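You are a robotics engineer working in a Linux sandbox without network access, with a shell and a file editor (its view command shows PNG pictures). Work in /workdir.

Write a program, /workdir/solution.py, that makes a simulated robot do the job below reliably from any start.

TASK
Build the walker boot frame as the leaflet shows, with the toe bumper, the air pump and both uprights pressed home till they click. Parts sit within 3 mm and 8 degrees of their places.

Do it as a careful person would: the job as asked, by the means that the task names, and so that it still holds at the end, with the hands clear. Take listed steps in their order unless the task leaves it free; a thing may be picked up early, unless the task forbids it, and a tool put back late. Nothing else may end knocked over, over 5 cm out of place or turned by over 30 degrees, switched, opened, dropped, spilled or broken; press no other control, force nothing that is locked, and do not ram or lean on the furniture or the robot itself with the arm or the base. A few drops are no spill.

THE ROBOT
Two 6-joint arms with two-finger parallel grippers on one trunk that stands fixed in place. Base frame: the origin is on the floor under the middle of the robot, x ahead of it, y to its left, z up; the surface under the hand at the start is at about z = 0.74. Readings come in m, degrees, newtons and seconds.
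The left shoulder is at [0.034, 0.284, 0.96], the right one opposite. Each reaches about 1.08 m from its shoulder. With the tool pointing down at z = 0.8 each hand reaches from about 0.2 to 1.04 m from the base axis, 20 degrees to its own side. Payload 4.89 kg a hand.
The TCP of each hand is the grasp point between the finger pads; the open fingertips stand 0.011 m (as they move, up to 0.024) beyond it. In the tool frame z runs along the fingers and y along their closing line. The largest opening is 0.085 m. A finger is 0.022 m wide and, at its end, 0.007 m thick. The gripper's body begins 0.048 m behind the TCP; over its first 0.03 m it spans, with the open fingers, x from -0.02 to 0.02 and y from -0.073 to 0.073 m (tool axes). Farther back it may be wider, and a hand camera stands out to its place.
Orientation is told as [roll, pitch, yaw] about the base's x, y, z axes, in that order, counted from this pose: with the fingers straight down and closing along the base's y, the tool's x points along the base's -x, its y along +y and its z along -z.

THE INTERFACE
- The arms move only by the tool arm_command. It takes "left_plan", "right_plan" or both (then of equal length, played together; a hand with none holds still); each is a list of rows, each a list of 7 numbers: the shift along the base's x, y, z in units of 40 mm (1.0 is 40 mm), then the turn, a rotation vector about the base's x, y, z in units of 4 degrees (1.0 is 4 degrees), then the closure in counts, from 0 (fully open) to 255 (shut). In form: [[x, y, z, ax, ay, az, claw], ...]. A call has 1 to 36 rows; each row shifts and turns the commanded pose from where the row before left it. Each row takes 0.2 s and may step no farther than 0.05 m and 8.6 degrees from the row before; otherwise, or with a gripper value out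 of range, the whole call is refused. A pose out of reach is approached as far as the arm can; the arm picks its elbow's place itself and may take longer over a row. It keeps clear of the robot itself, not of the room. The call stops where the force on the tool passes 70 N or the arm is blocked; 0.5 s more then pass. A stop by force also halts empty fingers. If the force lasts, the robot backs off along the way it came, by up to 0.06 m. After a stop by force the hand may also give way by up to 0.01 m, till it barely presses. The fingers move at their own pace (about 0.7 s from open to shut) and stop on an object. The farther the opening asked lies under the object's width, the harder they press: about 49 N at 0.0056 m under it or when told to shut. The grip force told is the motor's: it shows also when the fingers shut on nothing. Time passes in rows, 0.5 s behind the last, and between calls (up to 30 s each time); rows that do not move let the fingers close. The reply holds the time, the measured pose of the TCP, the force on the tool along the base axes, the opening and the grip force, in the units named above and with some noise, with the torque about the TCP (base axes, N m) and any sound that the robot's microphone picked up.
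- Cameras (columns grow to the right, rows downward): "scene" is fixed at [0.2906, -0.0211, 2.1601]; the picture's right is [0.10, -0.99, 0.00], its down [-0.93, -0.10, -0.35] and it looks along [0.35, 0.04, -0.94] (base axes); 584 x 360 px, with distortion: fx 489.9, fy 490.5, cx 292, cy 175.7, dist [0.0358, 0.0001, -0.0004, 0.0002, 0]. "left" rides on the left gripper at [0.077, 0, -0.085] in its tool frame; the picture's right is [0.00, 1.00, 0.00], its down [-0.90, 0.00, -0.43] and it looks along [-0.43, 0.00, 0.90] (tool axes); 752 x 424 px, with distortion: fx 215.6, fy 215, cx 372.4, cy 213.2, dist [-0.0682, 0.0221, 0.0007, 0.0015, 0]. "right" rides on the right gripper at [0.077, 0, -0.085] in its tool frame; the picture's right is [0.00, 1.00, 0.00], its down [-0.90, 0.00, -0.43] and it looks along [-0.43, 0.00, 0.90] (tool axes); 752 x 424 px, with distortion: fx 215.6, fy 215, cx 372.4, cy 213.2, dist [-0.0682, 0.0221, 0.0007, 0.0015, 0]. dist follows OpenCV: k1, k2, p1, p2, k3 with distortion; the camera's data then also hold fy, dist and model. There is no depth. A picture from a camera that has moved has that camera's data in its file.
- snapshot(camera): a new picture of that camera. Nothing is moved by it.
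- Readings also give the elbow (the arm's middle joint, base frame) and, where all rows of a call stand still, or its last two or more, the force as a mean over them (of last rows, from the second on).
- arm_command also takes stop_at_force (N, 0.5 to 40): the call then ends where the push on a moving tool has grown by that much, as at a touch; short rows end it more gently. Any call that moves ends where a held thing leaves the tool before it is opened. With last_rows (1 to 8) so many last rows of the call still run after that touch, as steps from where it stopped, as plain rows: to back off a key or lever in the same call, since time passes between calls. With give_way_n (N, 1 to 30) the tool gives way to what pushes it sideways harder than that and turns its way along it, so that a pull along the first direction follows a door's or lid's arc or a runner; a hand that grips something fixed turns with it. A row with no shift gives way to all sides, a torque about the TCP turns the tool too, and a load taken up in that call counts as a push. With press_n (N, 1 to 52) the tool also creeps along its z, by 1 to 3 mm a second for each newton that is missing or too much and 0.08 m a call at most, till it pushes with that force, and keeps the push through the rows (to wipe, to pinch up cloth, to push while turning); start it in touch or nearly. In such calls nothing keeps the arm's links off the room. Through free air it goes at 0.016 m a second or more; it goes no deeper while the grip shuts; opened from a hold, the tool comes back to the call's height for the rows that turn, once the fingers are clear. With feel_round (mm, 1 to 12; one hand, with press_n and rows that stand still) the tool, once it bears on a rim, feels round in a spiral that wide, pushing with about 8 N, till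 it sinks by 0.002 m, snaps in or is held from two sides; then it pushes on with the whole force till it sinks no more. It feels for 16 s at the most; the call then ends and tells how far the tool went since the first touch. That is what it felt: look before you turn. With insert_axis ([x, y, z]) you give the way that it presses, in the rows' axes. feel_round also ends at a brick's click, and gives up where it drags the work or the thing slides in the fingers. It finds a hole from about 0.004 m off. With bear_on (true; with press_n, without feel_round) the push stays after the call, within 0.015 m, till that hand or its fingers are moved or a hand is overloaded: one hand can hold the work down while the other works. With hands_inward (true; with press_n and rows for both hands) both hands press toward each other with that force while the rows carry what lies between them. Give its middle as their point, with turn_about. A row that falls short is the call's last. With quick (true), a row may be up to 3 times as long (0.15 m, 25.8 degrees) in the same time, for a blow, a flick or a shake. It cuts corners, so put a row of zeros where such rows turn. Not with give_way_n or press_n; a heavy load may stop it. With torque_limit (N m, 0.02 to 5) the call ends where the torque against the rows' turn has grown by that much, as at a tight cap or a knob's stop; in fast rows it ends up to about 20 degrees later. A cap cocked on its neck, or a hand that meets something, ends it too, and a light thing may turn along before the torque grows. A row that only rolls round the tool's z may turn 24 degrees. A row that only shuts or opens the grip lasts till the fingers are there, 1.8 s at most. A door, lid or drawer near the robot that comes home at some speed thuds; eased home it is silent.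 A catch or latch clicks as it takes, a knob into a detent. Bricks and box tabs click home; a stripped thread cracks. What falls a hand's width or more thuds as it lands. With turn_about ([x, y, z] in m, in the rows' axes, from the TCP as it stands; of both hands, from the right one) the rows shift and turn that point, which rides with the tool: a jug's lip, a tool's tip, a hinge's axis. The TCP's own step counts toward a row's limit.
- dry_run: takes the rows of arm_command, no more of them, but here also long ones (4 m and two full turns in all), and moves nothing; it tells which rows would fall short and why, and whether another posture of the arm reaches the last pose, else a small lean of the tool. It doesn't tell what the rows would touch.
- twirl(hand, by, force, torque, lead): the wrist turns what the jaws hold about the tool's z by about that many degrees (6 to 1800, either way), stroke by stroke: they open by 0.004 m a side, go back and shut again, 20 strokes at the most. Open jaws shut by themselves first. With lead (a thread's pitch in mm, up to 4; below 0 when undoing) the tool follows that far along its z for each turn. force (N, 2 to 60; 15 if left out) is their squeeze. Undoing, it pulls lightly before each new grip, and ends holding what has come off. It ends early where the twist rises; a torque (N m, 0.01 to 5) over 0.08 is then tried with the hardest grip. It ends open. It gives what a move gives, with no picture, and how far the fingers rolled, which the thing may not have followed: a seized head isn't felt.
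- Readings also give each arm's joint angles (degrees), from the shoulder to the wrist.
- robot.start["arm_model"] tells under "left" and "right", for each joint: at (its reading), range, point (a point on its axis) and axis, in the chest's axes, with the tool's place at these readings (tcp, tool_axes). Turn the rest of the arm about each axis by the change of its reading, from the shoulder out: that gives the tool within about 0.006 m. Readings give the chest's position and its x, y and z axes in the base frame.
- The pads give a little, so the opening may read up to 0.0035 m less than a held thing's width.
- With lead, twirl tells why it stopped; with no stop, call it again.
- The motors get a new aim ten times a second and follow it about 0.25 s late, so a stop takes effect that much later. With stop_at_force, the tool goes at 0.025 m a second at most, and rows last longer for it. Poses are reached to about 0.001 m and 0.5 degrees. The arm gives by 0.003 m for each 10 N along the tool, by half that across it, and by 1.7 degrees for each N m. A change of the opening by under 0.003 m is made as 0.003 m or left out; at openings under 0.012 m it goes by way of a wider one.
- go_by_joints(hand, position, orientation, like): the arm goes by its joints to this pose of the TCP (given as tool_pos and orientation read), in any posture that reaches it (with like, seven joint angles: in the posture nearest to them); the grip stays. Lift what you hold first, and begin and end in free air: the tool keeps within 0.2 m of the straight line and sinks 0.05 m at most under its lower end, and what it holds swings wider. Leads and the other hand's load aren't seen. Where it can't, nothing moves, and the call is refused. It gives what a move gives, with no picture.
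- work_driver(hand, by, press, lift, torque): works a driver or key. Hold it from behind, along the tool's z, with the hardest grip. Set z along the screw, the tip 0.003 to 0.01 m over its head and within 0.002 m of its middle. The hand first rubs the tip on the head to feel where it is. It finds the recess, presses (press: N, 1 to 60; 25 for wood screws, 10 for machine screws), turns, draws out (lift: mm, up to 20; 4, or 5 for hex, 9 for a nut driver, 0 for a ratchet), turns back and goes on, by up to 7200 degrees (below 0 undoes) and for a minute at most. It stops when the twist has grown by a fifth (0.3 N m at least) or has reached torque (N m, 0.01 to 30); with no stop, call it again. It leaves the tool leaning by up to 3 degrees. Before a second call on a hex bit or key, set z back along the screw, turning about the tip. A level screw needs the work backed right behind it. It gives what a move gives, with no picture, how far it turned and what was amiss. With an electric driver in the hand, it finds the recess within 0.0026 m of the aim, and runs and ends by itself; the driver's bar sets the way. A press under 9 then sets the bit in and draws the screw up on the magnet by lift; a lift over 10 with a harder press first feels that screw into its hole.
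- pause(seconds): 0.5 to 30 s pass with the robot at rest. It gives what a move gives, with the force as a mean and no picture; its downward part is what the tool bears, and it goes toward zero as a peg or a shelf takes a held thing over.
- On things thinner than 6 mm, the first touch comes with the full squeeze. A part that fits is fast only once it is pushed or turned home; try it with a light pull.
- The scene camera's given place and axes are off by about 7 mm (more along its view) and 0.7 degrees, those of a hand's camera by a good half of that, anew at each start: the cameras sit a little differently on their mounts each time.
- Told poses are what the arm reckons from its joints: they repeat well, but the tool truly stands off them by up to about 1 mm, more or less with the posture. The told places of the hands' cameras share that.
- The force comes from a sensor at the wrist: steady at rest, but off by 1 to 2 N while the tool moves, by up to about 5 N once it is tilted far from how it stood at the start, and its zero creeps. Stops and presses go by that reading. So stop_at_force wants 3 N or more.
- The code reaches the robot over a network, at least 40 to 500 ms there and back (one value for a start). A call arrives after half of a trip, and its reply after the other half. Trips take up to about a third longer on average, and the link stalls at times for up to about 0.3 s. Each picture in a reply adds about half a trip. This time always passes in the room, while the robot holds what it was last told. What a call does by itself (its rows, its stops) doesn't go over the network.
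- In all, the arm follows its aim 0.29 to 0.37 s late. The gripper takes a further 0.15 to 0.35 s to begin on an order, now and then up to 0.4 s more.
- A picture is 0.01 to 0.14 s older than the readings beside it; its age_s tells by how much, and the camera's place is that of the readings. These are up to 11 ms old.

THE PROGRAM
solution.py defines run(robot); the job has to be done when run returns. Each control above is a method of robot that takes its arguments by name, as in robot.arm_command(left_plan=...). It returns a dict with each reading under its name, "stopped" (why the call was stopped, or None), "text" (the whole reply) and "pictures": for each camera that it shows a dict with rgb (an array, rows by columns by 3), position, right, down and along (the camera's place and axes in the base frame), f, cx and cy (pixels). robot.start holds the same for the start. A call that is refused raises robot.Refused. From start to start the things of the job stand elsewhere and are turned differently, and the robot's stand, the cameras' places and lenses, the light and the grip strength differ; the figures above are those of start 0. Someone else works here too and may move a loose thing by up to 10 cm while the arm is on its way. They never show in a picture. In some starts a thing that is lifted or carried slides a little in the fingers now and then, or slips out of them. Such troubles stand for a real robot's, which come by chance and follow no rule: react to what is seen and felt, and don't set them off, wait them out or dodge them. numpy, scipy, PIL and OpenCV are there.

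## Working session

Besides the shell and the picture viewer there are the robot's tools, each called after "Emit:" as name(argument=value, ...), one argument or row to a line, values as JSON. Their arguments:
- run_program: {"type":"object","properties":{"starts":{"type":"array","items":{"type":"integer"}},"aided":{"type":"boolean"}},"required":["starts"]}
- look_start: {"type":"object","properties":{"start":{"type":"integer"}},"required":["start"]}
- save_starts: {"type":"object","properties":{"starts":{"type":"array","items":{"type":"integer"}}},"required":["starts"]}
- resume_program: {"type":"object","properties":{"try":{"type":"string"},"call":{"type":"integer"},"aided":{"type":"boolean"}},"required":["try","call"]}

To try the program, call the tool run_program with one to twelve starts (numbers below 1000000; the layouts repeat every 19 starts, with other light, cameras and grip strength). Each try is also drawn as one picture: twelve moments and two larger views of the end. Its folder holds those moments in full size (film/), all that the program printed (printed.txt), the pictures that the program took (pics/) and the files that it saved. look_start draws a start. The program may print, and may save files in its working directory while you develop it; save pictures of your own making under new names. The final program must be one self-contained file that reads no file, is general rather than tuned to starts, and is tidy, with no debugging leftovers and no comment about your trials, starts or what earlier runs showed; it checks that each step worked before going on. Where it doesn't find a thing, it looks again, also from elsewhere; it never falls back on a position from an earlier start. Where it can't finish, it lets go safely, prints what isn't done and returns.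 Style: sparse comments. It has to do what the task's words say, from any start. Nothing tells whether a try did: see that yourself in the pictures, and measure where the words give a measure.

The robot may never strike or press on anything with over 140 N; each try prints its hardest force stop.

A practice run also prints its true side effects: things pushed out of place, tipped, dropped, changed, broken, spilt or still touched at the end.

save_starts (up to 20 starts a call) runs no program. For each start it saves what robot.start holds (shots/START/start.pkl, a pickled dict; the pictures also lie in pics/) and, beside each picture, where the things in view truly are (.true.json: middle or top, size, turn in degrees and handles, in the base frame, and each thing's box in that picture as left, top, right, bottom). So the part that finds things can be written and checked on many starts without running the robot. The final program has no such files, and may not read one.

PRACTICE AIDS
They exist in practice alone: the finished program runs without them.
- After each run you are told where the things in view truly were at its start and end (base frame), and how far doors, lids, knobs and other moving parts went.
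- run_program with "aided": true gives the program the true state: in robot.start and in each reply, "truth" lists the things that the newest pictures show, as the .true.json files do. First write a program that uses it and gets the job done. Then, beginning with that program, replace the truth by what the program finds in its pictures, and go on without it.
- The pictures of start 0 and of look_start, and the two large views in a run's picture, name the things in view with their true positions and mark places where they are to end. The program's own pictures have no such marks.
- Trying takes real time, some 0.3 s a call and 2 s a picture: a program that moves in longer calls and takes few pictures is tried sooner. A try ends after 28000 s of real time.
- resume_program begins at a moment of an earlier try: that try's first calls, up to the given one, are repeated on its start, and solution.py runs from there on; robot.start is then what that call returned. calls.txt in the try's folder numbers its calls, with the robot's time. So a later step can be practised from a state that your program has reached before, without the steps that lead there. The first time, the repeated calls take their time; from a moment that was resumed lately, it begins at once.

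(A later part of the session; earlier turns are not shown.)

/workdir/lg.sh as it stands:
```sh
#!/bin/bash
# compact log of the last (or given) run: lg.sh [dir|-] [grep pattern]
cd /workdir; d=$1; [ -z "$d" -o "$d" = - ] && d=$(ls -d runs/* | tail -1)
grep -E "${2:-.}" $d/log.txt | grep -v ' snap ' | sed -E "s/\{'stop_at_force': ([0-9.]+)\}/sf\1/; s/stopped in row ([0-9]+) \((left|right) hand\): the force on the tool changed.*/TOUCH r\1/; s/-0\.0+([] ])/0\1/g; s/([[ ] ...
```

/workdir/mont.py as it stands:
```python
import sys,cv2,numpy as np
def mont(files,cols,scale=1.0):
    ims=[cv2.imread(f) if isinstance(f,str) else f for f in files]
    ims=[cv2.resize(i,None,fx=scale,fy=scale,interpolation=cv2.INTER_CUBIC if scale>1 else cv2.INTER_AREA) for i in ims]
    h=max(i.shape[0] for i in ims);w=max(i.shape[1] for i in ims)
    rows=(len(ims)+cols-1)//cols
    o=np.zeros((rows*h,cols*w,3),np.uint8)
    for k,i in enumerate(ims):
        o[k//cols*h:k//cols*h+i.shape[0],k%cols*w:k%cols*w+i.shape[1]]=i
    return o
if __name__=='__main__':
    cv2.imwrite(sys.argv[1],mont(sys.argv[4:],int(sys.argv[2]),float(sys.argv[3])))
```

```bash
cd /workdir; awk '/checkpoint red wedge/{f=1} f' runs/032_start1039/log.txt > /tmp/l.txt; mkdir -p /tmp/lx; cp /tmp/l.txt /tmp/lx/log.txt; W=170 ./lg.sh /tmp/lx | head -70
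```

```text
== checkpoint red wedge call 151
>> fit_part pump
>> pick left pump [-4.7 0 31.1][180.0 25.0 180.0] 
#152 t313.1 L n18 [127.0 12.6 -41.7][-13 -29 90] c93 -> [1008.5 159.0 821.8] F[1.1 0.1 0] w54.3 g0.1 
 fit[refit] pump v[153] sup0.00 n0 tinge0.00 d[0 0.00 0 0.00 0 0.00 0] [1012.4 159.5 740.0][0 0.0 14.7]
!! Trouble: the pump is not where it was.
>> recover 
#154 t314.9 L n1 [0 0.0 30.0] c93 -> [1007.7 158.8 851.2] F[1.1 -0.1 -0.4] w54.3 g0.0 
>> check_shell 
#155 t317.1 L n6 [-144.9 -79.3 92.5][-2 15 -15] c75 -> [862.4 79.8 944.0] F[0.8 0 -1.0] w60.5 g0.1 
 fit[refit] shell v[156] sup0.89 n459 tinge0.06 d[-0.20 -0.45 -0.24 -0.28 0.07 0.13 0] [894.6 78.5 739.8][-0.1 -0.3 -78.2]
>> retrieve pump
>> search pump 
#157 t320.3 L n3 [83.0 79.9 -9.1][-0 -10 0] c75 -> [945.4 158.2 935.1] F[1.2 0.2 -0.8] w60.5 g0.1 
#159 t323.7 L n3 [66.6 3.0 -71.4] c75 -> [1012.5 162.3 863.7] F[1.0 0.1 -0.3] w60.5 g0.2 
#161 t326.9 L n8 [-3.1 10.9 -0.6][-4 -4 -55] c75 -> [1009.5 173.7 863.4] F[0.8 0.1 -1.4] w60.5 g0.0 
#163 t332.2 L n17 [-60.6 -69.7 27.8][12 -21 93] c75 -> [949.0 103.3 890.9] F[0.4 0.5 -0.2] w60.5 g0.1 
>> work_out pump 
<< work_out [1019.0 160.7 738.5][-1.5 -15.9 8.0] sup0.84 n165
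>> fit_part pump
>> relay pump 
!! Trouble: there is no way to take the pump.
>> recover 
#165 t349.6 L n1 [0 0.0 30.0] c75 -> [949.2 103.6 920.7] F[0.7 0.6 0] w60.5 g0.1 
>> check_shell 
#166 t352.0 L n7 [-86.4 -25.0 23.2][-12 29 -38] c75 -> [861.8 78.4 943.9] F[1.0 -0.2 -0.2] w60.5 g0.0 
 fit[refit] shell v[167] sup0.89 n457 tinge0.06 d[0.13 0.40 -0.26 -0.28 0.07 0.01 0] [894.8 78.9 739.7][-0.1 -0.3 -78.1]
>> retrieve pump
>> search pump 
#168 t354.3 L n3 [85.1 82.2 -9.0][0 -10 -0] c75 -> [947.1 161.1 935.2] F[0.4 0 -0.5] w60.5 g0.1 
#170 t356.7 L n3 [62.7 -0.2 -71.3] c75 -> [1009.8 160.4 864.5] F[0.7 -0.3 -0.1] w60.5 g0.1 
#172 t360.0 L n8 [-2.4 12.0 -0.8][-4 -4 -55] c75 -> [1007.7 172.3 863.4] F[0.9 -0.6 -1.1] w60.5 g0.0 
#174 t365.1 L n17 [-60.2 -69.2 27.7][12 -21 93] c75 -> [947.9 103.6 890.9] F[1.0 0.7 -0.4] w60.5 g0.2 
>> work_out pump 
<< work_out [1021.4 155.6 739.3][-25.9 3.3 64.1] sup0.89 n169
>> fit_part pump
>> relay pump 
!! Trouble: there is no way to take the pump.
>> recover 
#176 t379.3 L n1 [0 0.0 30.0] c75 -> [947.9 103.8 920.3] F[1.1 0.1 -0.4] w60.5 g0.0 
>> check_shell 
#177 t381.8 L n7 [-85.0 -24.7 23.7][-12 29 -38] c75 -> [862.0 78.4 945.2] F[1.0 -0.1 -0.8] w60.5 g0.0 
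 fit[refit] shell v[178] sup0.91 n457 tinge0.07 d[-0.07 0.04 -0.36 -0.27 0.04 -0.01 0] [894.7 78.9 739.6][-0.1 -0.3 -78.2]
>> retrieve pump
>> search pump 
#179 t384.9 L n3 [85.8 81.3 -9.7][0 -10 -0] c75 -> [948.5 159.5 934.7] F[0.7 0 -0.1] w60.5 g0.0 
#181 t387.3 L n3 [62.7 2.3 -70.5] c75 -> [1011.0 161.6 863.6] F[0.5 0 -0.5] w60.5 g0.0 
#183 t390.5 L n8 [-2.6 11.7 -1.2][-4 -4 -55] c75 -> [1009.0 173.0 862.6] F[0.8 -0.2 -0.8] w60.5 g0.0 
#185 t395.6 L n17 [-61.3 -68.8 28.2][12 -22 93] c75 -> [946.9 105.0 891.4] F[0.8 0.1 0.8] w60.5 g0.1 
>> work_out pump 
<< work_out [1027.0 164.5 744.5][-32.4 -34.7 64.2] sup0.81 n163
>> fit_part pump
>> relay pump 
>> pick left pump [-13.2 0 34.2][180.0 45.0 180.0] 
#187 t409.1 L n30 [46.1 78.2 -71.0][14 22 -167] c126 -> [992.7 184.0 820.1] F[0.1 -0.4 -0.4] w43.1 g0.0 
 fit[refit] pump v[188] sup0.52 n40 tinge0.99 d[-1.52 -1.77 -0.54 -0.01 -0.01 -4.43 0] [1025.7 161.8 743.9][32.4 34.7 -120.2]
#189 t412.3 L n1 [11.3 -13.9 -33.9][0 -0 -5] c126 sf5 -> [1003.8 169.7 786.3] F[0.4 -0.1 -0.5] w43.1 g0.1 
 fit[refit] pump v[188, 190] sup0.37 n76 tinge0.99 d[-0.40 0.88 0.24 0 -0.01 -0.59 0] [1025.4 162.5 744.7][32.4 34.7 -120.8]
!! Trouble: the pump is not where it was.
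>> recover 
#191 t414.1 L n1 [0 0.0 30.0] c126 -> [1004.0 169.9 815.8] F[0.4 -0.3 -0.7] w43.1 g0.1 
>> check_shell 
#192 t420.4 L n25 [-141.1 -90.5 127.8][-1 31 137] c75 -> [863.7 79.5 944.5] F[1.2 0.1 -0.3] w60.5 g0.0 
 fit[refit] shell v[193] sup0.90 n456 tinge0.05 d[0 -0.17 -0.39 -0.29 0.04 -0.01 0] [894.7 78.7 739.6][-0.1 -0.3 -78.2]
>> retrieve pump
>> search pump 
#194 t423.5 L n3 [83.2 79.8 -9.3][-0 -10 0] c75 -> [946.2 158.2 934.9] F[0.8 0.3 -0.3] w60.5 g0.0 
#196 t426.8 L n3 [65.5 3.1 -71.2] c75 -> [1012.6 161.9 863.8] F[0.4 0.2 -0.2] w60.5 g0.0 
#198 t430.1 L n8 [-4.0 11.1 -0.5][-4 -4 -55] c75 -> [1009.0 172.9 862.8] F[0.8 -0.1 -1.1] w60.5 g0.0 
#200 t435.4 L n17 [-60.4 -68.8 27.3][12 -22 93] c75 -> [948.5 103.7 890.2] F[0.8 0.6 0.1] w60.5 g0.0 
```

```bash
cd /workdir; python fv.py 032_start1039 450 3 153:full 158 160 162 164 188:full
```

```text
(no output)
```

View /workdir/v/a.png

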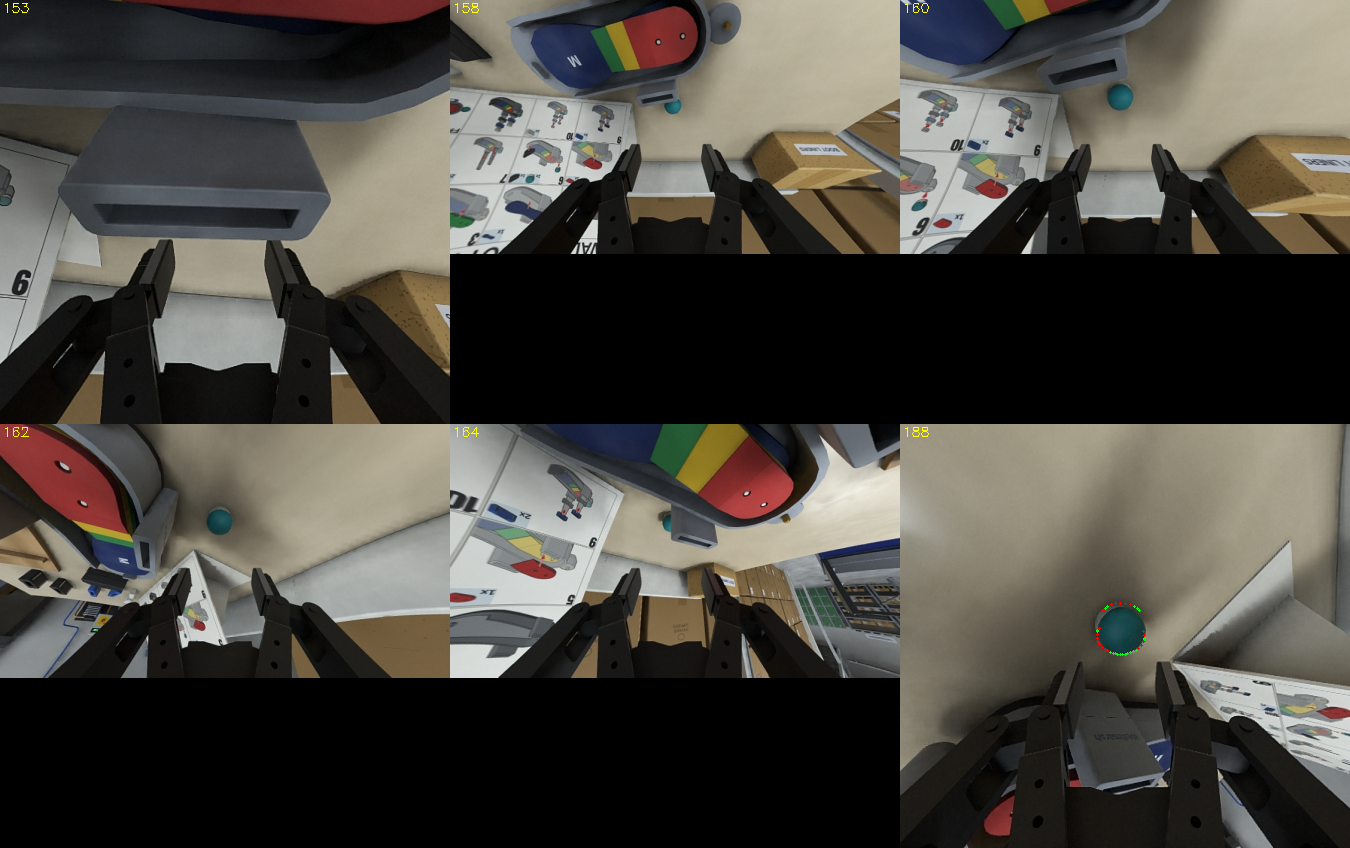

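```bash
cd /workdir; sec(){ awk -v a="checkpoint $2" -v b="checkpoint $3" '$0~a{f=1} f{print} $0~b{if(f)exit}' runs/$1/log.txt > /tmp/lx/log.txt; W=${W:-170} ./lg.sh /tmp/lx "${4:-.}"; }; declare -f sec > sec.sh; sec 032_start1009 shell insole; sec 032_start1009 "red wedge" pump | head -64
```

```text
== checkpoint shell call 57
>> fit_part insole
>> pick left insole [94.0 0 21.7][180.0 0 180.0] 
#58 t135.2 L n7 [-106.8 -213.8 -63.9][0 0 -13] c50 -> [719.5 -100.3 829.5] F[0.3 0.2 0.3] w68.4 g0.1 
 fit[refit] insole v[59] sup0.93 n198 tinge1.00 d[-0.17 0.01 -0.87 0.02 0 0 0] [720.4 -6.0 757.2][0 0.0 -91.0]
#60 t137.6 L n1 [-0.2 -0.1 -37.8] c50 sf5 -> [719.1 -100.4 791.7] F[0.2 -0.6 0.1] w68.4 g0.1 
 fit[refit] insole v[59, 61] sup0.93 n362 tinge1.00 d[0.01 0.13 -0.71 0.10 -0.03 0 0] [720.4 -5.9 757.5][0 0.1 -91.0]
#62 t139.0 L n1 [-0.2 0 -12.9] c50 sf5 -> [719.5 -100.8 778.5] F[-0.3 -0.6 0.7] w68.4 g0.0 
#63 t141.6 L n3 [0 0.0 0] c96 -> [719.1 -100.8 778.9] F[0 -1.4 0.4] w53.6 g1.9 LEFT-TOOL 
#64 t142.4 L n1 [0 0.0 25.0] c96 -> [719.0 -100.5 803.8] F[0.5 -0.7 -0.3] w53.6 g2.5 
 truth held foam insole in tool [-6.9 0.2 17.0] mine [-6.6 0 17.4] yaw-91.0 tilt0
 fit[grip] insole v[65] sup0.78 n140 tinge0.97 d[0.10 -0.10 0.54 -0.13 0.69 0.17 -0.02] [720.3 -5.5 782.5][0.1 0.4 -91.0]
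#66 t145.6 L n11 [176.2 180.0 57.4][-0 -0 12] c96 -> [895.1 80.1 862.0] F[-0.2 0.1 0.4] w53.6 g1.8 
>> aim left insole
#67 t146.5 L n1 [0.1 -0.6 -0.8] c96 sf8 -> [895.3 78.8 860.4] F[-0.1 -0.6 -0.2] w53.6 g2.0 
 truth held foam insole in tool [-7.2 -0.4 16.4] mine [-6.4 -0.1 18.0] yaw-78.0 tilt0
 fit[grip] insole v[68] sup0.61 n130 tinge0.98 d[0.35 -0.16 0.24 0.07 -0.37 0.12 -0.01] [875.8 172.0 838.0][0 -0.3 -78.7]
 fit[refit] shell v[68] sup0.86 n261 tinge0.03 d[-0.45 0.12 -0.64 0.01 0.01 0.08 0] [894.9 80.0 739.3][0 0.0 -78.5]
#69 t148.4 L n1 [0.7 0.5 -24.5] c96 sf8 -> [895.6 79.6 836.2] F[0.4 -0.4 0.4] w53.6 g1.8 
 truth held foam insole in tool [-7.1 0.7 17.5] mine [-6.1 -0.3 18.2] yaw-78.0 tilt0
 fit[grip] insole v[70] sup0.77 n127 tinge1.00 d[-0.13 0.06 0.34 0.02 0.44 -0.07 -0.01] [876.3 172.7 814.1][-0.1 0.2 -78.6]
 fit[refit] shell v[68, 70] sup0.82 n612 tinge-0.34 d[0.16 0.16 -0.70 0.13 -0.06 0 0] [895.2 79.8 739.4][0.1 -0.1 -78.5]
>> slide_in left insole 
#71 t149.7 L n1 [-0.2 0.2 -3.5] c96 sf3.5 -> [895.6 79.5 832.3] F[-0.2 -0.4 0.2] w53.6 g1.8 
#72 t150.8 L n1 [0 0.1 -11.8] c96 sf3.5 -> [895.5 79.5 820.5] F[-0.4 -0.3 0.5] w53.6 g2.2 
#73 t152.2 L n1 [0.1 0.1 -29.9] c96 sf3.5 -> [895.9 80.4 810.2] F[-0.5 -0.4 0.2] w53.6 g1.5 TOUCH 
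<< slide_in 16.410705867305005
#74 t153.3 L n2 [0 0.0 24.6] c96 -> [895.6 80.3 835.0] F[0 -0.3 -0.1] w53.6 g1.9 
!! Trouble: the insole does not go home.
>> recover 
#75 t154.2 L n1 [0 0.0 30.0] c96 -> [895.8 79.9 865.1] F[0.4 -1.0 -0.2] w53.6 g1.7 
 truth held foam insole in tool [-7.2 0.1 16.3] mine [-6.2 -0.2 18.6] yaw-78.0 tilt2
>> fit_part insole
#77 t155.2 L n1 [-0.3 -0.1 -3.6] c96 -> [896.1 79.9 861.3] F[0 -0.6 -0.1] w53.6 g1.3 
>> aim left insole
#78 t156.2 L n1 [-0.6 -0.1 0.2] c96 sf8 -> [894.8 79.6 862.1] F[0.4 -0.4 -0.1] w53.6 g2.0 
 truth held foam insole in tool [-7.0 0 16.6] mine [-6.2 -0.2 18.6] yaw-78.0 tilt2
 fit[grip] insole v[79] sup0.63 n121 tinge0.99 d[0.03 0.01 -0.38 -0.04 2.17 -0.14 0] [875.2 172.8 843.9][0 2.3 -78.5]
 fit[refit] shell v[79] sup0.87 n241 tinge0.14 d[0.29 0.09 -0.79 0.03 0.02 -0.04 0] [895.2 79.6 739.2][0 0.0 -78.5]
#80 t158.1 L n1 [0.6 0.4 -25.6][-2 -0 -0] c96 sf8 -> [895.1 80.4 835.7] F[0.3 -0.3 0.6] w53.6 g2.1 
 truth held foam insole in tool [-7.1 0.9 16.2] mine [-5.9 -0.2 18.4] yaw-78.0 tilt1
 fit[grip] insole v[81] sup0.75 n122 tinge0.99 d[-0.28 -0.09 -0.46 -0.23 0.57 0.01 -0.01] [875.8 172.7 815.0][0.2 0.6 -78.5]
 fit[refit] shell v[79, 81] sup0.77 n614 tinge-0.30 d[0.02 0.05 -0.80 0.06 -0.04 0 0] [895.3 79.5 739.3][0.1 0 -78.5]
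>> slide_in left insole 
#82 t159.4 L n1 [0.1 0.2 -4.1][-1 0 -0] c96 sf3.5 -> [895.4 80.2 831.7] F[0.3 -0.4 0.3] w53.6 g1.9 
#83 t160.6 L n1 [0.1 0.1 -11.9] c96 sf3.5 -> [895.2 80.5 819.9] F[0.1 -0.5 0.6] w53.6 g2.1 
#84 t162.7 L n1 [0.2 0 -30.0] c96 sf3.5 -> [895.9 80.6 793.1] F[0.3 -0.8 1.5] w53.6 g2.4 TOUCH 
<< slide_in 0.25443942774040856
#85 t164.2 L n3 [0 0.0 0] c68 -> [895.9 80.6 793.1] F[0.1 -1.0 0.6] w62.5 g0.1 
#86 t165.3 L n2 [-0.5 2.8 44.9] c68 -> [895.1 83.1 838.0] F[0.2 -1.1 0.2] w62.5 g0.0 
 truth MOVED foam insole [897 73 820]-78/1 -> [897 73 776]-78/0
>> seated insole 
 fit[seated] insole v[87] sup0.57 n202 tinge0.98 d[0.34 0.05 0.17 0.06 0.09 0.21 0] [876.3 172.5 771.5][0 0 -78.3]
<< seated True
#88 t166.3 L n1 [0 0.0 0] c68 -> [894.9 82.9 838.0] F[0 -1.2 0.5] w62.5 g0.1 
== checkpoint insole call 88
== checkpoint red wedge call 162
>> fit_part pump
>> pick left pump [-2.9 0 31.8][180.0 15.0 180.0] 
#163 t264.9 L n15 [71.3 153.0 -42.3][-10 -14 77] c93 -> [953.0 299.2 820.9] F[0.4 -0.5 1.1] w54.4 g0.1 
 fit[refit] pump v[164] sup0.65 n48 tinge0.99 d[0.52 0.76 -0.21 -0.02 -0.02 0.82 0] [956.0 300.4 739.8][0 0 0.2]
#165 t267.2 L n1 [0.4 0.7 -37.4][-0 -0 1] c93 sf5 -> [953.6 299.7 784.0] F[0.7 -0.9 0.4] w54.4 g0.1 
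 fit[refit] pump v[164, 166] sup0.66 n92 tinge0.97 d[0.45 -0.05 -1.40 -0.02 -0.03 0.03 0] [956.4 300.3 738.6][0 0 0.2]
#167 t268.5 L n1 [0.4 -0.1 -13.2] c93 sf5 -> [954.0 300.2 770.6] F[1.1 -0.7 1.3] w54.4 g0.1 
#168 t271.1 L n3 [0 0.0 0] c171 -> [953.9 300.1 771.1] F[0.5 -1.1 0.3] w33.1 g20.8 
#169 t272.0 L n1 [0 0.0 25.0] c171 -> [954.2 300.2 795.4] F[0.2 -0.9 0.4] w33.7 g20.0 
 truth held air pump in tool [-0.5 -0.9 13.9] mine [1.2 0 15.0] yaw-100.0 tilt0
 fit[grip] pump v[170] sup0.75 n42 tinge0.95 d[-0.53 0.04 0.81 0 0.67 -0.04 -0.02] [957.1 300.5 763.3][0.2 0.4 0.1]
 fit[SLID] pump v[170] sup0.89 n40 tinge0.95 d[-1.05 0.01 0.28 0 1.10 0 -0.01] [955.2 300.5 763.5][0.2 8.5 0.1]
 slid by [-1.5 0 1.2 0 8.8 0]
#171 t275.7 L n14 [-89.0 -71.0 79.4][-10 -5 -78] c171 -> [865.2 229.2 875.4] F[0.5 -1.4 0.7] w33.1 g20.5 
>> steady left pump
#172 t280.5 R n20 [340.9 509.5 -169.7][12 -17 71] c255 -> [899.1 31.2 830.1] F[-0.2 -0.9 0.7] w0.0 g34.8 
#173 t282.6 R n1 [0.5 -0.3 -30.6] c255 sf4 -> [900.3 30.0 805.5] F[-0.9 -0.6 1.4] w0.0 g32.9 TOUCH 
#174 t283.4 R n1 [0.1 0.9 -4.8] c255 -> [900.1 30.5 804.5] F[-1.7 -2.9 6.7] w0.0 g32.1 
#175 t284.3 R n1 [-0.2 -0.1 -2.4] c255 -> [900.1 30.6 804.0] F[-2.6 -4.3 10.2] w0.0 g32.5 
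#176 t285.2 R n1 [-0.5 -0.7 -0.8] c255 -> [900.0 30.5 804.0] F[-0.9 -2.4 9.8] w0.0 g33.0 
>> aim left pump
#177 t286.1 L n1 [0.2 -0.1 -0.5] c171 sf8 -> [865.0 229.3 875.3] F[1.2 -1.0 1.0] w33.7 g20.0 other[-1 -2 10]
 truth held air pump in tool [-0.5 0.2 15.2] mine [0.2 0 16.0] yaw-179.0 tilt8
 fit[grip] pump v[178] sup0.54 n41 tinge0.88 d[0.36 -0.25 -0.57 -0.09 -0.27 0.09 0.01] [865.4 223.9 844.2][-0.2 -0.2 -78.5]
 fit[refit] shell v[178] sup0.55 n90 tinge0.86 d[0.38 -0.38 -0.19 0 0.02 0.20 0] [895.2 79.0 739.8][0 0.0 -78.4]
#179 t288.0 L n1 [0.1 -1.1 -25.1] c171 sf8 -> [865.0 228.6 849.8] F[1.1 -1.2 1.1] w37.3 g34.2 other[-1 -2 10]
 truth held air pump in tool [-0.4 0.2 14.4] mine [0.5 -0.2 15.4] yaw-179.0 tilt8
 fit[grip] pump v[180] sup0.60 n44 tinge0.90 d[0.31 -0.03 -0.76 -0.01 -0.42 0 -0.03] [865.5 224.0 819.1][0.2 -0.2 -78.5]
 fit[refit] shell v[178, 180] sup0.72 n115 tinge0.33 d[-0.07 0.26 -0.20 -0.01 -0.18 -0.24 0] [894.9 78.8 740.3][0 -0.2 -78.7]
>> slide_in left pump 
#181 t289.1 L n1 [0.5 -0.7 -4.3] c171 sf8 -> [865.9 227.5 845.9] F[1.1 -1.5 1.0] w37.3 g43.0 other[-1 -2 10]
#182 t290.4 L n1 [-0.1 0 -12.2] c171 sf8 -> [865.9 227.4 840.8] F[1.4 -1.2 1.5] w37.3 g43.2 TOUCH 
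#183 t291.2 L n1 [-0.8 0.6 4.7] c171 sf8 -> [865.1 227.8 844.6] F[0.9 -1.2 0.5] w37.3 g42.8 
#184 t292.4 L n1 [0 0.1 -11.6] c171 sf8 -> [864.8 227.8 840.6] F[1.4 -1.3 2.2] w37.3 g43.1 TOUCH 
#185 t293.3 L n1 [1.0 0.6 4.9] c171 sf8 -> [866.1 228.2 845.5] F[1.9 -1.8 1.1] w37.3 g42.7 
#186 t294.6 L n1 [-0.1 0 -12.0] c171 sf8 -> [865.9 228.3 840.4] F[1.0 -1.8 2.1] w37.3 g42.1 TOUCH 
#187 t295.5 L n1 [-0.8 -1.4 5.1] c171 sf8 -> [865.4 227.3 845.4] F[1.5 -1.4 0.7] w37.3 g42.3 
#188 t296.8 L n1 [-0.1 -0.2 -11.9] c171 sf8 -> [865.4 227.5 840.5] F[1.1 -1.0 2.3] w37.3 g42.9 TOUCH 
#189 t297.7 L n1 [0 -0.9 5.0] c171 sf8 -> [865.8 226.0 845.7] F[1.4 -1.0 1.3] w37.3 g42.9 
#190 t299.0 L n1 [-0.2 0.2 -12.1] c171 sf8 -> [864.8 226.3 840.6] F[1.2 -1.5 2.5] w37.3 g42.8 TOUCH 
#191 t299.9 L n1 [1.1 0.3 4.9] c171 sf8 -> [866.2 226.9 845.1] F[0.3 -1.7 1.1] w37.3 g42.8 
#192 t301.3 L n1 [-0.1 -0.2 -11.8] c171 sf8 -> [866.5 226.8 840.5] F[1.1 -1.7 1.9] w37.3 g42.8 TOUCH 
#193 t302.2 L n1 [0.3 1.1 5.0] c171 sf8 -> [866.7 227.4 844.7] F[1.7 -2.0 1.3] w37.3 g42.7 
#194 t303.5 L n1 [0 0.2 -11.6] c171 sf8 -> [866.9 227.8 840.3] F[1.1 -1.5 2.0] w37.3 g42.9 TOUCH 
#195 t304.4 L n1 [-1.3 -1.3 5.2] c171 sf8 -> [865.2 226.4 844.8] F[0.9 -1.4 0.7] w37.3 g42.7 
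#196 t305.8 L n1 [0.2 0 -11.7] c171 sf8 -> [865.5 226.5 840.5] F[1.5 -0.9 1.6] w37.3 g42.8 TOUCH 
#197 t306.7 L n1 [-0.5 2.2 5.0] c171 sf8 -> [864.6 229.1 845.1] F[1.1 -1.3 0.9] w37.3 g42.0 
#198 t307.9 L n1 [0.2 -0.2 -11.8] c171 sf8 -> [864.8 229.3 833.8] F[0.8 1.5 1.5] w37.3 g42.8 
#199 t308.8 L n1 [0.1 -0.3 -6.1] c171 sf8 -> [865.2 229.3 831.3] F[-0.7 1.3 8.1] w37.3 g42.7 
<< slide_in 0.7872029104397735
>> press_home left right
#200 t309.7 R n1 [0.3 1.0 -5.9] c255 -> [899.8 30.5 804.1] F[-3.6 -3.0 8.0] w0.0 g32.8 other[0 1 8]
#201 t310.6 R n1 [-0.2 0.6 -6.0] c255 -> [899.5 30.5 803.8] F[-3.0 -4.3 15.6] w0.0 g32.5 other[0 1 7]
#202 t311.5 R n1 [-0.3 0.1 -5.2] c255 -> [899.5 30.5 803.4] F[-5.1 -5.0 24.4] w0.0 g32.8 
#203 t312.4 R n1 [-1.0 -0.7 -1.4] c255 -> [899.5 30.5 803.3] F[-3.9 -2.8 25.7] w0.0 g32.8 other[1 1 7]
#204 t313.3 L n1 [0.1 -0.2 -4.0] c171 -> [865.2 229.1 831.1] F[-0.7 1.0 14.4] w37.3 g42.9 other[-3 -3 25]
#205 t314.1 L n1 [-0.2 -0.2 -3.9] c171 -> [865.2 228.3 829.7] F[-0.3 -0.1 19.0] w37.3 g42.9 {'heard': 'snap'} other[-3 -2 25]
#206 t315.0 L n1 [-0.5 1.4 5.8] c171 -> [865.2 228.3 829.7] F[4.1 -2.8 9.2] w37.3 g43.4 other[-4 -3 26]
#207 t315.9 L n1 [0.5 0.2 3.2] c171 -> [865.1 228.4 829.7] F[3.9 -4.5 4.0] w37.3 g42.7 other[-4 -3 26]
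#208 t316.8 L n1 [0.6 -0.6 0.9] c171 -> [865.2 228.3 829.7] F[1.6 -3.9 2.4] w37.3 g42.7 other[-4 -3 26]
<< press_home True
#209 t319.6 L n3 [0 0.0 0] c93 -> [865.3 228.8 829.9] F[1.0 -1.3 0.5] w54.7 g0.1 other[-4 -3 26]
#210 t320.7 L n2 [-3.4 17.2 41.5] c93 -> [862.3 246.0 870.3] F[1.2 -1.4 1.2] w54.7 g0.1 other[-3 -4 26]
```

```bash
cd /workdir; . sec.sh; sec 032_start1009 "far tip" "near tip" | tail -32; sec 032_start1030 "far tip" "near tip" | tail -36;  sec 032_start1030 "far wide guide" "near wide guide" | tail -42
```

```text
 truth MOVED narrow strap guide [826 113 949]102/0 -> [946 137 949]101/0
 truth held upright tip in tool [-4.1 -0.2 23.4] mine [-3.4 0 23.8] yaw102.0 tilt0
 truth MOVED wide strap guide [946 138 884]-79/0 -> [827 113 884]-78/0
 truth MOVED narrow strap guide [946 137 949]101/0 -> [826 113 949]102/0
 truth MOVED upright tip [827 112 1025]102/0 -> [946 137 996]102/0
 truth MOVED boot upright [827 113 892]-78/0 -> [946 138 892]-78/0
 truth MOVED boot upright [946 138 892]-78/0 -> [827 113 892]-78/0
 fit[fit_post] far upright v[516] sup0.95 n79 tinge0.24 d[-0.19 -0.84 -0.19 0 0 -0.30 0] [827.1 112.6 784.1][79.5 -89.7 -68.0]
 fit[aim_from_aside] far tip v[516] sup0.99 n34 tinge0.24 d[-0.54 0 0.42 0 -0.01 0 0] [827.6 110.8 1012.1][0 0.5 -78.3]
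 fit[fit_post] far upright v[514] sup0.59 n62 tinge0.85 d[0 0.01 0.56 0 0.04 0 0] [826.3 112.2 784.3][8.4 -89.9 3.0]
>> slide_in left near tip 
#517 t818.3 L n1 [-0.7 0.3 -10.1] c231 sf3.5 -> [823.1 129.4 1029.9] F[1.5 -2.3 2.0] w16.0 g29.0 
#518 t819.5 L n1 [0 0.2 -11.9] c231 sf3.5 -> [823.2 129.4 1023.9] F[1.8 -1.9 1.2] w16.0 g29.1 TOUCH 
#519 t820.5 L n1 [-0.8 0.3 6.3] c231 sf3.5 -> [822.2 130.3 1030.2] F[1.6 -2.1 1.4] w16.0 g29.6 
#520 t821.7 L n1 [0.1 -0.3 -12.0] c231 sf3.5 -> [821.9 129.3 1018.0] F[2.3 -2.0 2.1] w16.0 g28.4 {'heard': 'pop'} 
#521 t822.9 L n1 [0.2 0.2 -9.9] c231 sf3.5 -> [822.4 129.7 1011.7] F[1.8 -1.8 3.1] w16.0 g28.6 TOUCH {'heard': 'snap'} 
<< slide_in 0.46636589285985974
#522 t824.6 L n3 [0 0.0 0] c171 -> [822.4 129.6 1011.6] F[1.2 -2.4 1.9] w28.4 g0.0 
#523 t825.7 L n2 [-5.7 28.5 34.3] c171 -> [816.7 158.6 1045.8] F[1.8 -2.1 1.3] w28.4 g0.1 
 truth MOVED wide strap guide [827 113 884]-78/0 -> [946 138 884]-78/0
 truth MOVED narrow strap guide [826 113 949]102/0 -> [946 138 949]102/0
 truth MOVED upright tip [946 137 996]102/0 -> [826 113 996]102/0
 truth MOVED wide strap guide [946 138 884]-78/0 -> [827 113 884]-78/0
 truth MOVED narrow strap guide [946 138 949]102/0 -> [826 113 949]102/0
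 truth MOVED upright tip [826 113 996]102/0 -> [945 137 996]102/0
 truth MOVED boot upright [827 113 892]-78/0 -> [946 138 892]-78/0
 truth MOVED boot upright [946 138 892]-78/0 -> [826 113 893]-78/0
>> seated near tip 
 fit[seated] far tip v[524] sup0.90 n50 tinge0.83 d[-1.51 -0.41 0.15 0.51 -0.97 -0.05 0] [825.9 112.0 983.4][1.0 0.3 -78.6]
<< seated True
#525 t826.7 L n1 [0 0.0 0] c171 -> [816.7 158.4 1045.7] F[2.1 -2.4 1.3] w28.4 g0.0 
== checkpoint near tip call 525
 fit[aim_from_aside] far tip v[489] sup0.95 n31 tinge0.53 d[1.36 0 -0.41 0 0 0 0] [824.6 114.0 1013.7][-0.1 1.3 -77.2]
 fit[fit_post] far upright v[487] sup0.87 n39 tinge0.93 d[0 0.01 -0.39 0 0.03 0 0.00] [824.3 112.5 784.1][25.6 -89.7 -13.1]
>> slide_in left near tip 
#490 t947.9 L n1 [1.5 -0.8 -10.7][-1 -0 -0] c231 sf3.5 -> [822.2 127.8 1030.0] F[-0.3 -1.4 1.4] w16.0 g34.5 
#491 t949.5 L n1 [0 0 -11.8] c231 sf3.5 -> [822.5 128.0 1024.2] F[-0.2 -1.4 1.1] w16.0 g34.6 TOUCH {'heard': 'pop'} 
#492 t950.7 L n1 [-0.8 -0.4 6.3] c231 sf3.5 -> [820.9 127.6 1030.7] F[0 -1.2 0.7] w16.0 g34.2 {'heard': 'snap'} 
#493 t952.2 L n1 [0.3 0 -12.1] c231 sf3.5 -> [821.6 127.8 1023.9] F[-0.4 -1.2 1.1] w16.0 g34.1 TOUCH {'heard': 'pop'} 
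#494 t954.1 L n1 [0 -0.1 -15.4] c231 sf3.5 -> [822.3 127.3 1011.3] F[-0.1 -1.1 2.0] w16.0 g34.2 TOUCH 
<< slide_in -0.1651716465225648
#495 t956.0 L n3 [0 0.0 0] c171 -> [822.3 127.3 1011.3] F[-0.2 -1.2 1.1] w28.4 g0.0 
#496 t957.5 L n2 [-6.0 28.5 34.3] c171 -> [815.1 156.1 1045.4] F[-0.5 -1.8 0.9] w28.4 g0.1 
 truth MOVED wide strap guide [825 114 884]-78/0 -> [944 140 884]102/0
 truth MOVED narrow strap guide [945 139 949]-77/0 -> [825 114 949]103/0
 truth MOVED upright tip [945 140 996]102/0 -> [825 113 996]102/0
 truth MOVED wide strap guide [944 140 884]102/0 -> [825 114 884]-78/0
 truth MOVED narrow strap guide [825 114 949]103/0 -> [945 139 949]-77/0
 truth MOVED upright tip [825 113 996]102/0 -> [945 140 996]102/0
 truth MOVED boot upright [945 140 893]-78/0 -> [826 114 892]-77/0
 truth MOVED boot upright [826 114 892]-77/0 -> [945 140 893]-78/0
>> seated near tip 
 fit[seated] far tip v[497] sup0.91 n55 tinge0.59 d[0.12 0.05 0.27 0.48 -0.41 -0.07 0] [825.0 112.3 983.4][0.3 0.5 -77.6]
<< seated True
>> secure near upright 
#498 t962.9 R n19 [-205.9 -554.3 -131.1][-9 32 -33] c171 -> [558.3 -479.8 1000.0] F[1.4 -0.8 0.4] w28.1 g0.1 
#499 t967.0 L n16 [9.8 -43.3 6.3][35 39 82] c255 -> [824.3 112.0 1052.8] F[-0.2 -0.8 0.4] w0.0 g37.8 
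#500 t969.2 L n1 [0.8 0.3 -32.0] c255 sf4 -> [825.7 113.1 1031.8] F[-0.9 -0.4 -0.3] w0.0 g40.6 TOUCH 
>> press_home left 
#501 t970.4 L n1 [-0.2 0.1 -4.5] c255 -> [825.3 112.8 1031.8] F[-0.2 0.2 5.8] w0.0 g40.7 
#502 t971.5 L n1 [0 0.2 -4.5] c255 -> [825.1 113.1 1031.7] F[-0.7 0.5 14.9] w0.0 g40.3 
#503 t972.8 L n1 [-0.1 0.3 -4.5] c255 -> [825.3 113.2 1032.0] F[0.3 0.1 22.3] w0.0 g40.9 {'heard': 'snap'} 
#504 t974.0 L n1 [0 0.1 6.0] c255 -> [825.5 113.2 1032.0] F[0.8 -0.1 14.0] w0.0 g41.3 
#505 t975.2 L n1 [0.2 0.2 6.0] c255 -> [825.8 113.2 1032.1] F[0.8 -0.3 2.6] w0.0 g41.2 
<< press_home True
#506 t976.5 L n1 [0 0.0 25.0] c255 -> [825.3 113.5 1055.1] F[0.1 -0.2 -0.3] w0.0 g37.9 
#507 t977.7 L n1 [0 0.0 0] c255 -> [825.1 113.9 1055.4] F[0.1 -0.3 -0.2] w0.0 g37.8 
== checkpoint near tip call 507
 truth held wide strap guide in tool [-2.7 1.0 20.8] mine [-4.2 0.3 23.3] yaw-78.0 tilt0
 truth MOVED boot upright [945 140 893]-78/0 -> [826 114 893]-77/0
 truth MOVED boot upright [826 114 893]-77/0 -> [945 140 893]-78/0
 fit[fit_post] far upright v[331] sup0.81 n147 tinge-0.92 d[1.71 -0.29 -0.97 0 0.00 -0.70 0] [825.0 115.1 785.8][78.9 -89.3 -66.5]
 fit[aim_from_aside] far wide guide v[331] sup0.61 n83 tinge0.70 d[2.87 0 -1.25 0 0.02 0 0] [825.3 114.7 1012.9][-0.1 0.3 -77.6]
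 fit[fit_post] far upright v[329] sup0.76 n119 tinge0.42 d[0 0.01 -0.61 -0.01 0.27 0 0] [824.2 112.7 784.1][4.4 -89.6 7.9]
>> slide_in left near wide guide 
#332 t639.0 L n1 [1.7 -2.2 -8.9] c231 sf3.5 -> [822.1 127.8 1032.4] F[-0.6 -0.6 1.2] w16.0 g35.6 
#333 t640.4 L n1 [0.1 0 -12.1] c231 sf3.5 -> [822.2 127.8 1020.0] F[-0.1 -1.3 1.1] w16.0 g35.5 
#334 t643.5 L n2 [-0.3 -0.1 -52.9] c231 sf3.5 -> [822.3 127.5 966.7] F[0 -0.6 0.8] w16.0 g35.6 
#335 t645.0 L n1 [-0.2 0.1 -11.8] c231 sf3.5 -> [822.6 127.4 963.1] F[0.2 -0.5 1.7] w16.0 g35.9 TOUCH 
#336 t646.1 L n1 [-0.6 0.6 4.0] c231 sf3.5 -> [822.2 128.1 967.0] F[0.3 -0.7 0.8] w16.0 g35.6 
#337 t647.6 L n1 [-0.2 0 -11.9] c231 sf3.5 -> [822.3 128.3 963.3] F[-0.2 -0.3 2.3] w16.0 g35.6 TOUCH 
#338 t648.8 L n1 [-0.3 -0.6 3.8] c231 sf3.5 -> [822.1 127.6 967.0] F[1.3 -0.7 -0.2] w16.0 g35.5 
#339 t650.3 L n1 [-0.1 0 -11.9] c231 sf3.5 -> [821.9 127.6 963.1] F[0.2 -1.0 1.9] w16.0 g35.3 TOUCH 
#340 t651.4 L n1 [-0.1 1.2 4.0] c231 sf3.5 -> [821.9 129.2 967.1] F[0.3 -1.0 0.5] w16.0 g36.1 
#341 t652.9 L n1 [-0.1 -0.2 -12.0] c231 sf3.5 -> [822.1 129.1 962.7] F[-0.3 -0.6 0.9] w16.0 g35.5 TOUCH 
#342 t654.0 L n1 [0.2 -2.5 4.4] c231 sf3.5 -> [821.6 126.5 967.4] F[-0.5 -0.6 0.9] w16.0 g35.2 {'heard': 'pop'} 
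#343 t655.6 L n1 [0.2 0 -12.1] c231 sf3.5 -> [822.2 126.6 962.6] F[-0.2 -0.4 2.0] w16.0 g35.8 TOUCH {'heard': 'snap'} 
#344 t656.8 L n1 [-0.3 1.7 4.5] c231 sf3.5 -> [821.7 128.0 967.1] F[1.5 -1.2 0] w16.0 g35.6 
#345 t658.3 L n1 [0 0.1 -12.0] c231 sf3.5 -> [822.2 128.5 962.9] F[-0.1 -0.7 1.2] w16.0 g35.7 TOUCH 
#346 t659.5 L n1 [0.2 -2.3 4.2] c231 sf3.5 -> [821.4 126.0 966.7] F[-0.6 -0.1 0.6] w16.0 g35.6 {'heard': 'pop'} 
#347 t661.0 L n1 [0.4 0.1 -11.8] c231 sf3.5 -> [822.5 126.3 962.8] F[-0.8 -0.8 1.9] w16.0 g34.9 TOUCH {'heard': 'snap'} 
#348 t662.1 L n1 [-0.4 1.3 4.3] c231 sf3.5 -> [821.9 127.1 966.4] F[1.9 -0.3 0.2] w16.0 g35.3 
#349 t663.8 L n1 [0 0.2 -11.7] c231 sf3.5 -> [821.9 127.8 962.7] F[0.9 -0.7 2.3] w16.0 g35.8 TOUCH 
#350 t665.0 L n1 [0.3 -0.7 4.4] c231 sf3.5 -> [821.7 127.2 966.8] F[1.9 -0.5 0.4] w16.0 g35.2 
#351 t666.5 L n1 [0.1 -0.1 -11.8] c231 sf3.5 -> [822.0 127.2 962.8] F[-0.1 -1.0 1.7] w16.0 g35.6 TOUCH 
#352 t667.7 L n1 [-0.4 2.3 4.3] c231 sf3.5 -> [821.5 128.6 967.1] F[-0.3 -1.0 0.6] w16.0 g35.9 
#353 t669.1 L n1 [0 0.4 -12.0] c231 sf3.5 -> [821.3 129.6 955.5] F[0 -0.2 1.2] w16.0 g35.4 
#354 t672.8 L n2 [-0.3 -0.1 -59.2] c231 sf3.5 -> [821.5 129.4 897.9] F[-0.2 -1.1 2.1] w16.0 g35.9 TOUCH 
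<< slide_in -1.2386050964702373
#355 t674.8 L n3 [0 0.0 0] c171 -> [821.5 129.4 897.9] F[-0.7 -1.3 1.4] w28.1 g0.0 
#356 t676.4 L n2 [-6.0 28.1 34.6] c171 -> [814.8 156.8 932.8] F[-0.7 -1.3 1.4] w28.1 g0.1 
 truth MOVED wide strap guide [825 115 1027]-78/0 -> [944 139 884]102/0
 truth MOVED wide strap guide [944 139 884]102/0 -> [825 114 884]-78/0
 truth MOVED boot upright [945 140 893]-78/0 -> [826 114 893]-77/0
 truth MOVED boot upright [826 114 893]-77/0 -> [945 140 893]-78/0
>> seated near wide guide 
 fit[seated] far wide guide v[357] sup0.77 n80 tinge0.99 d[-0.06 -0.12 0.11 0.05 0.46 0.29 0] [824.5 112.7 869.2][-0.6 0.2 -77.4]
<< seated True
#358 t678.1 L n1 [0 0.0 0] c171 -> [814.8 156.7 932.7] F[-0.6 -1.4 1.3] w28.1 g0.2 
== checkpoint near wide guide call 358
```

```bash
cd /workdir; . sec.sh; sec 032_start1030 "far wide guide" "near wide guide" "fit\[|truth held|^#" | head -32; python fv.py 032_start1030 440 3 320 324 327:guide 329:guide 331 331:raw
```

```text
#316 t607.6 R n20 [-324.8 -581.5 -131.3][-9 33 -33] c171 -> [558.8 -479.9 1000.1] F[0.6 -0.4 -0.2] w27.5 g0.1 
#317 t613.8 L n25 [-280.2 -400.8 -114.0][-0 -1 -10] c171 -> [654.7 -217.0 817.6] F[-0.9 -0.6 1.4] w28.1 g0.0 
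 fit[refit] far wide guide v[318] sup0.88 n112 tinge1.00 d[-1.74 -1.30 -0.81 0.06 0.10 0.04 0] [653.6 -236.3 739.2][-0.1 0.1 -87.6]
#319 t616.8 L n1 [-1.2 -1.7 -37.4] c171 sf5 -> [654.3 -218.2 780.2] F[-0.6 -1.3 1.7] w28.1 g0.0 
 fit[refit] far wide guide v[318, 320] sup0.89 n153 tinge0.93 d[0.02 -0.04 -0.79 0.11 0.07 -0.07 0] [653.6 -236.3 739.2][-0.1 0.1 -87.6]
#321 t618.9 L n1 [-0.3 -0.2 -12.8] c171 sf5 -> [653.7 -219.1 768.2] F[-0.6 -0.7 1.7] w28.1 g0.1 
#322 t620.8 L n3 [0 0.0 0] c231 -> [653.6 -219.2 768.2] F[-0.7 -0.7 1.8] w16.0 g35.4 
#323 t622.0 L n1 [0 0.0 25.0] c231 -> [653.4 -219.2 792.5] F[-0.4 -0.2 0.7] w16.0 g36.0 
 truth held wide strap guide in tool [-3.5 1.6 20.7] mine [-3.5 0 22.7] yaw-88.0 tilt0
 fit[grip] far wide guide v[324] sup0.84 n36 tinge0.83 d[-0.17 0.29 -0.28 0.14 -0.11 -0.19 -0.01] [653.8 -236.5 763.7][-0.2 0 -87.4]
#325 t627.6 L n20 [168.0 348.8 268.6][-0 -0 10] c231 -> [821.5 129.8 1061.4] F[-0.3 -0.6 0.5] w16.0 g35.2 
#326 t628.8 L n1 [-0.1 -0.2 -0.3][-0 -0 1] c231 sf8 -> [821.2 129.7 1060.7] F[-0.8 -0.6 0.6] w16.0 g35.4 
 truth held wide strap guide in tool [-3.6 0.8 21.0] mine [-3.7 0.3 22.4] yaw-77.0 tilt0
 fit[grip] far wide guide v[327] sup0.76 n36 tinge1.00 d[-0.25 -0.07 0.56 -0.02 -0.20 -0.02 -0.01] [825.1 112.3 1032.0][0 -0.3 -77.2]
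 fit[refit] shell v[327] sup0.69 n244 tinge0.87 d[-0.07 -0.10 -1.12 -0.14 0.04 -0.01 0] [893.6 79.9 738.7][-0.1 0 -77.7]
#328 t631.4 L n1 [-0.6 0.4 -19.7] c231 sf8 -> [820.7 130.3 1041.3] F[-0.7 -0.7 1.0] w16.0 g36.0 
 truth held wide strap guide in tool [-2.8 1.2 21.5] mine [-4.0 0.2 23.0] yaw-78.0 tilt0
 fit[grip] far wide guide v[329] sup0.75 n36 tinge1.00 d[-0.16 0.08 0.30 0.02 -0.09 -0.12 -0.01] [824.8 112.3 1012.2][-0.1 -0.4 -77.6]
 fit[refit] shell v[327, 329] sup0.73 n509 tinge0.84 d[0.12 0.58 -1.42 -0.14 0.03 0 0] [894.0 79.9 738.4][-0.1 0 -77.7]
#330 t636.9 R n19 [205.8 555.0 131.0][9 -32 33] c171 -> [764.7 75.4 1131.5] F[0.9 -1.6 -0.9] w27.5 g0.1 
 truth held wide strap guide in tool [-2.7 1.0 20.8] mine [-4.2 0.3 23.3] yaw-78.0 tilt0
 fit[fit_post] far upright v[331] sup0.81 n147 tinge-0.92 d[1.71 -0.29 -0.97 0 0.00 -0.70 0] [825.0 115.1 785.8][78.9 -89.3 -66.5]
 fit[aim_from_aside] far wide guide v[331] sup0.61 n83 tinge0.70 d[2.87 0 -1.25 0 0.02 0 0] [825.3 114.7 1012.9][-0.1 0.3 -77.6]
 fit[fit_post] far upright v[329] sup0.76 n119 tinge0.42 d[0 0.01 -0.61 -0.01 0.27 0 0] [824.2 112.7 784.1][4.4 -89.6 7.9]
#332 t639.0 L n1 [1.7 -2.2 -8.9] c231 sf3.5 -> [822.1 127.8 1032.4] F[-0.6 -0.6 1.2] w16.0 g35.6 
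#333 t640.4 L n1 [0.1 0 -12.1] c231 sf3.5 -> [822.2 127.8 1020.0] F[-0.1 -1.3 1.1] w16.0 g35.5 
#334 t643.5 L n2 [-0.3 -0.1 -52.9] c231 sf3.5 -> [822.3 127.5 966.7] F[0 -0.6 0.8] w16.0 g35.6 
#335 t645.0 L n1 [-0.2 0.1 -11.8] c231 sf3.5 -> [822.6 127.4 963.1] F[0.2 -0.5 1.7] w16.0 g35.9 TOUCH 
#336 t646.1 L n1 [-0.6 0.6 4.0] c231 sf3.5 -> [822.2 128.1 967.0] F[0.3 -0.7 0.8] w16.0 g35.6 
#337 t647.6 L n1 [-0.2 0 -11.9] c231 sf3.5 -> [822.3 128.3 963.3] F[-0.2 -0.3 2.3] w16.0 g35.6 TOUCH 
#338 t648.8 L n1 [-0.3 -0.6 3.8] c231 sf3.5 -> [822.1 127.6 967.0] F[1.3 -0.7 -0.2] w16.0 g35.5 
#339 t650.3 L n1 [-0.1 0 -11.9] c231 sf3.5 -> [821.9 127.6 963.1] F[0.2 -1.0 1.9] w16.0 g35.3 TOUCH 
```

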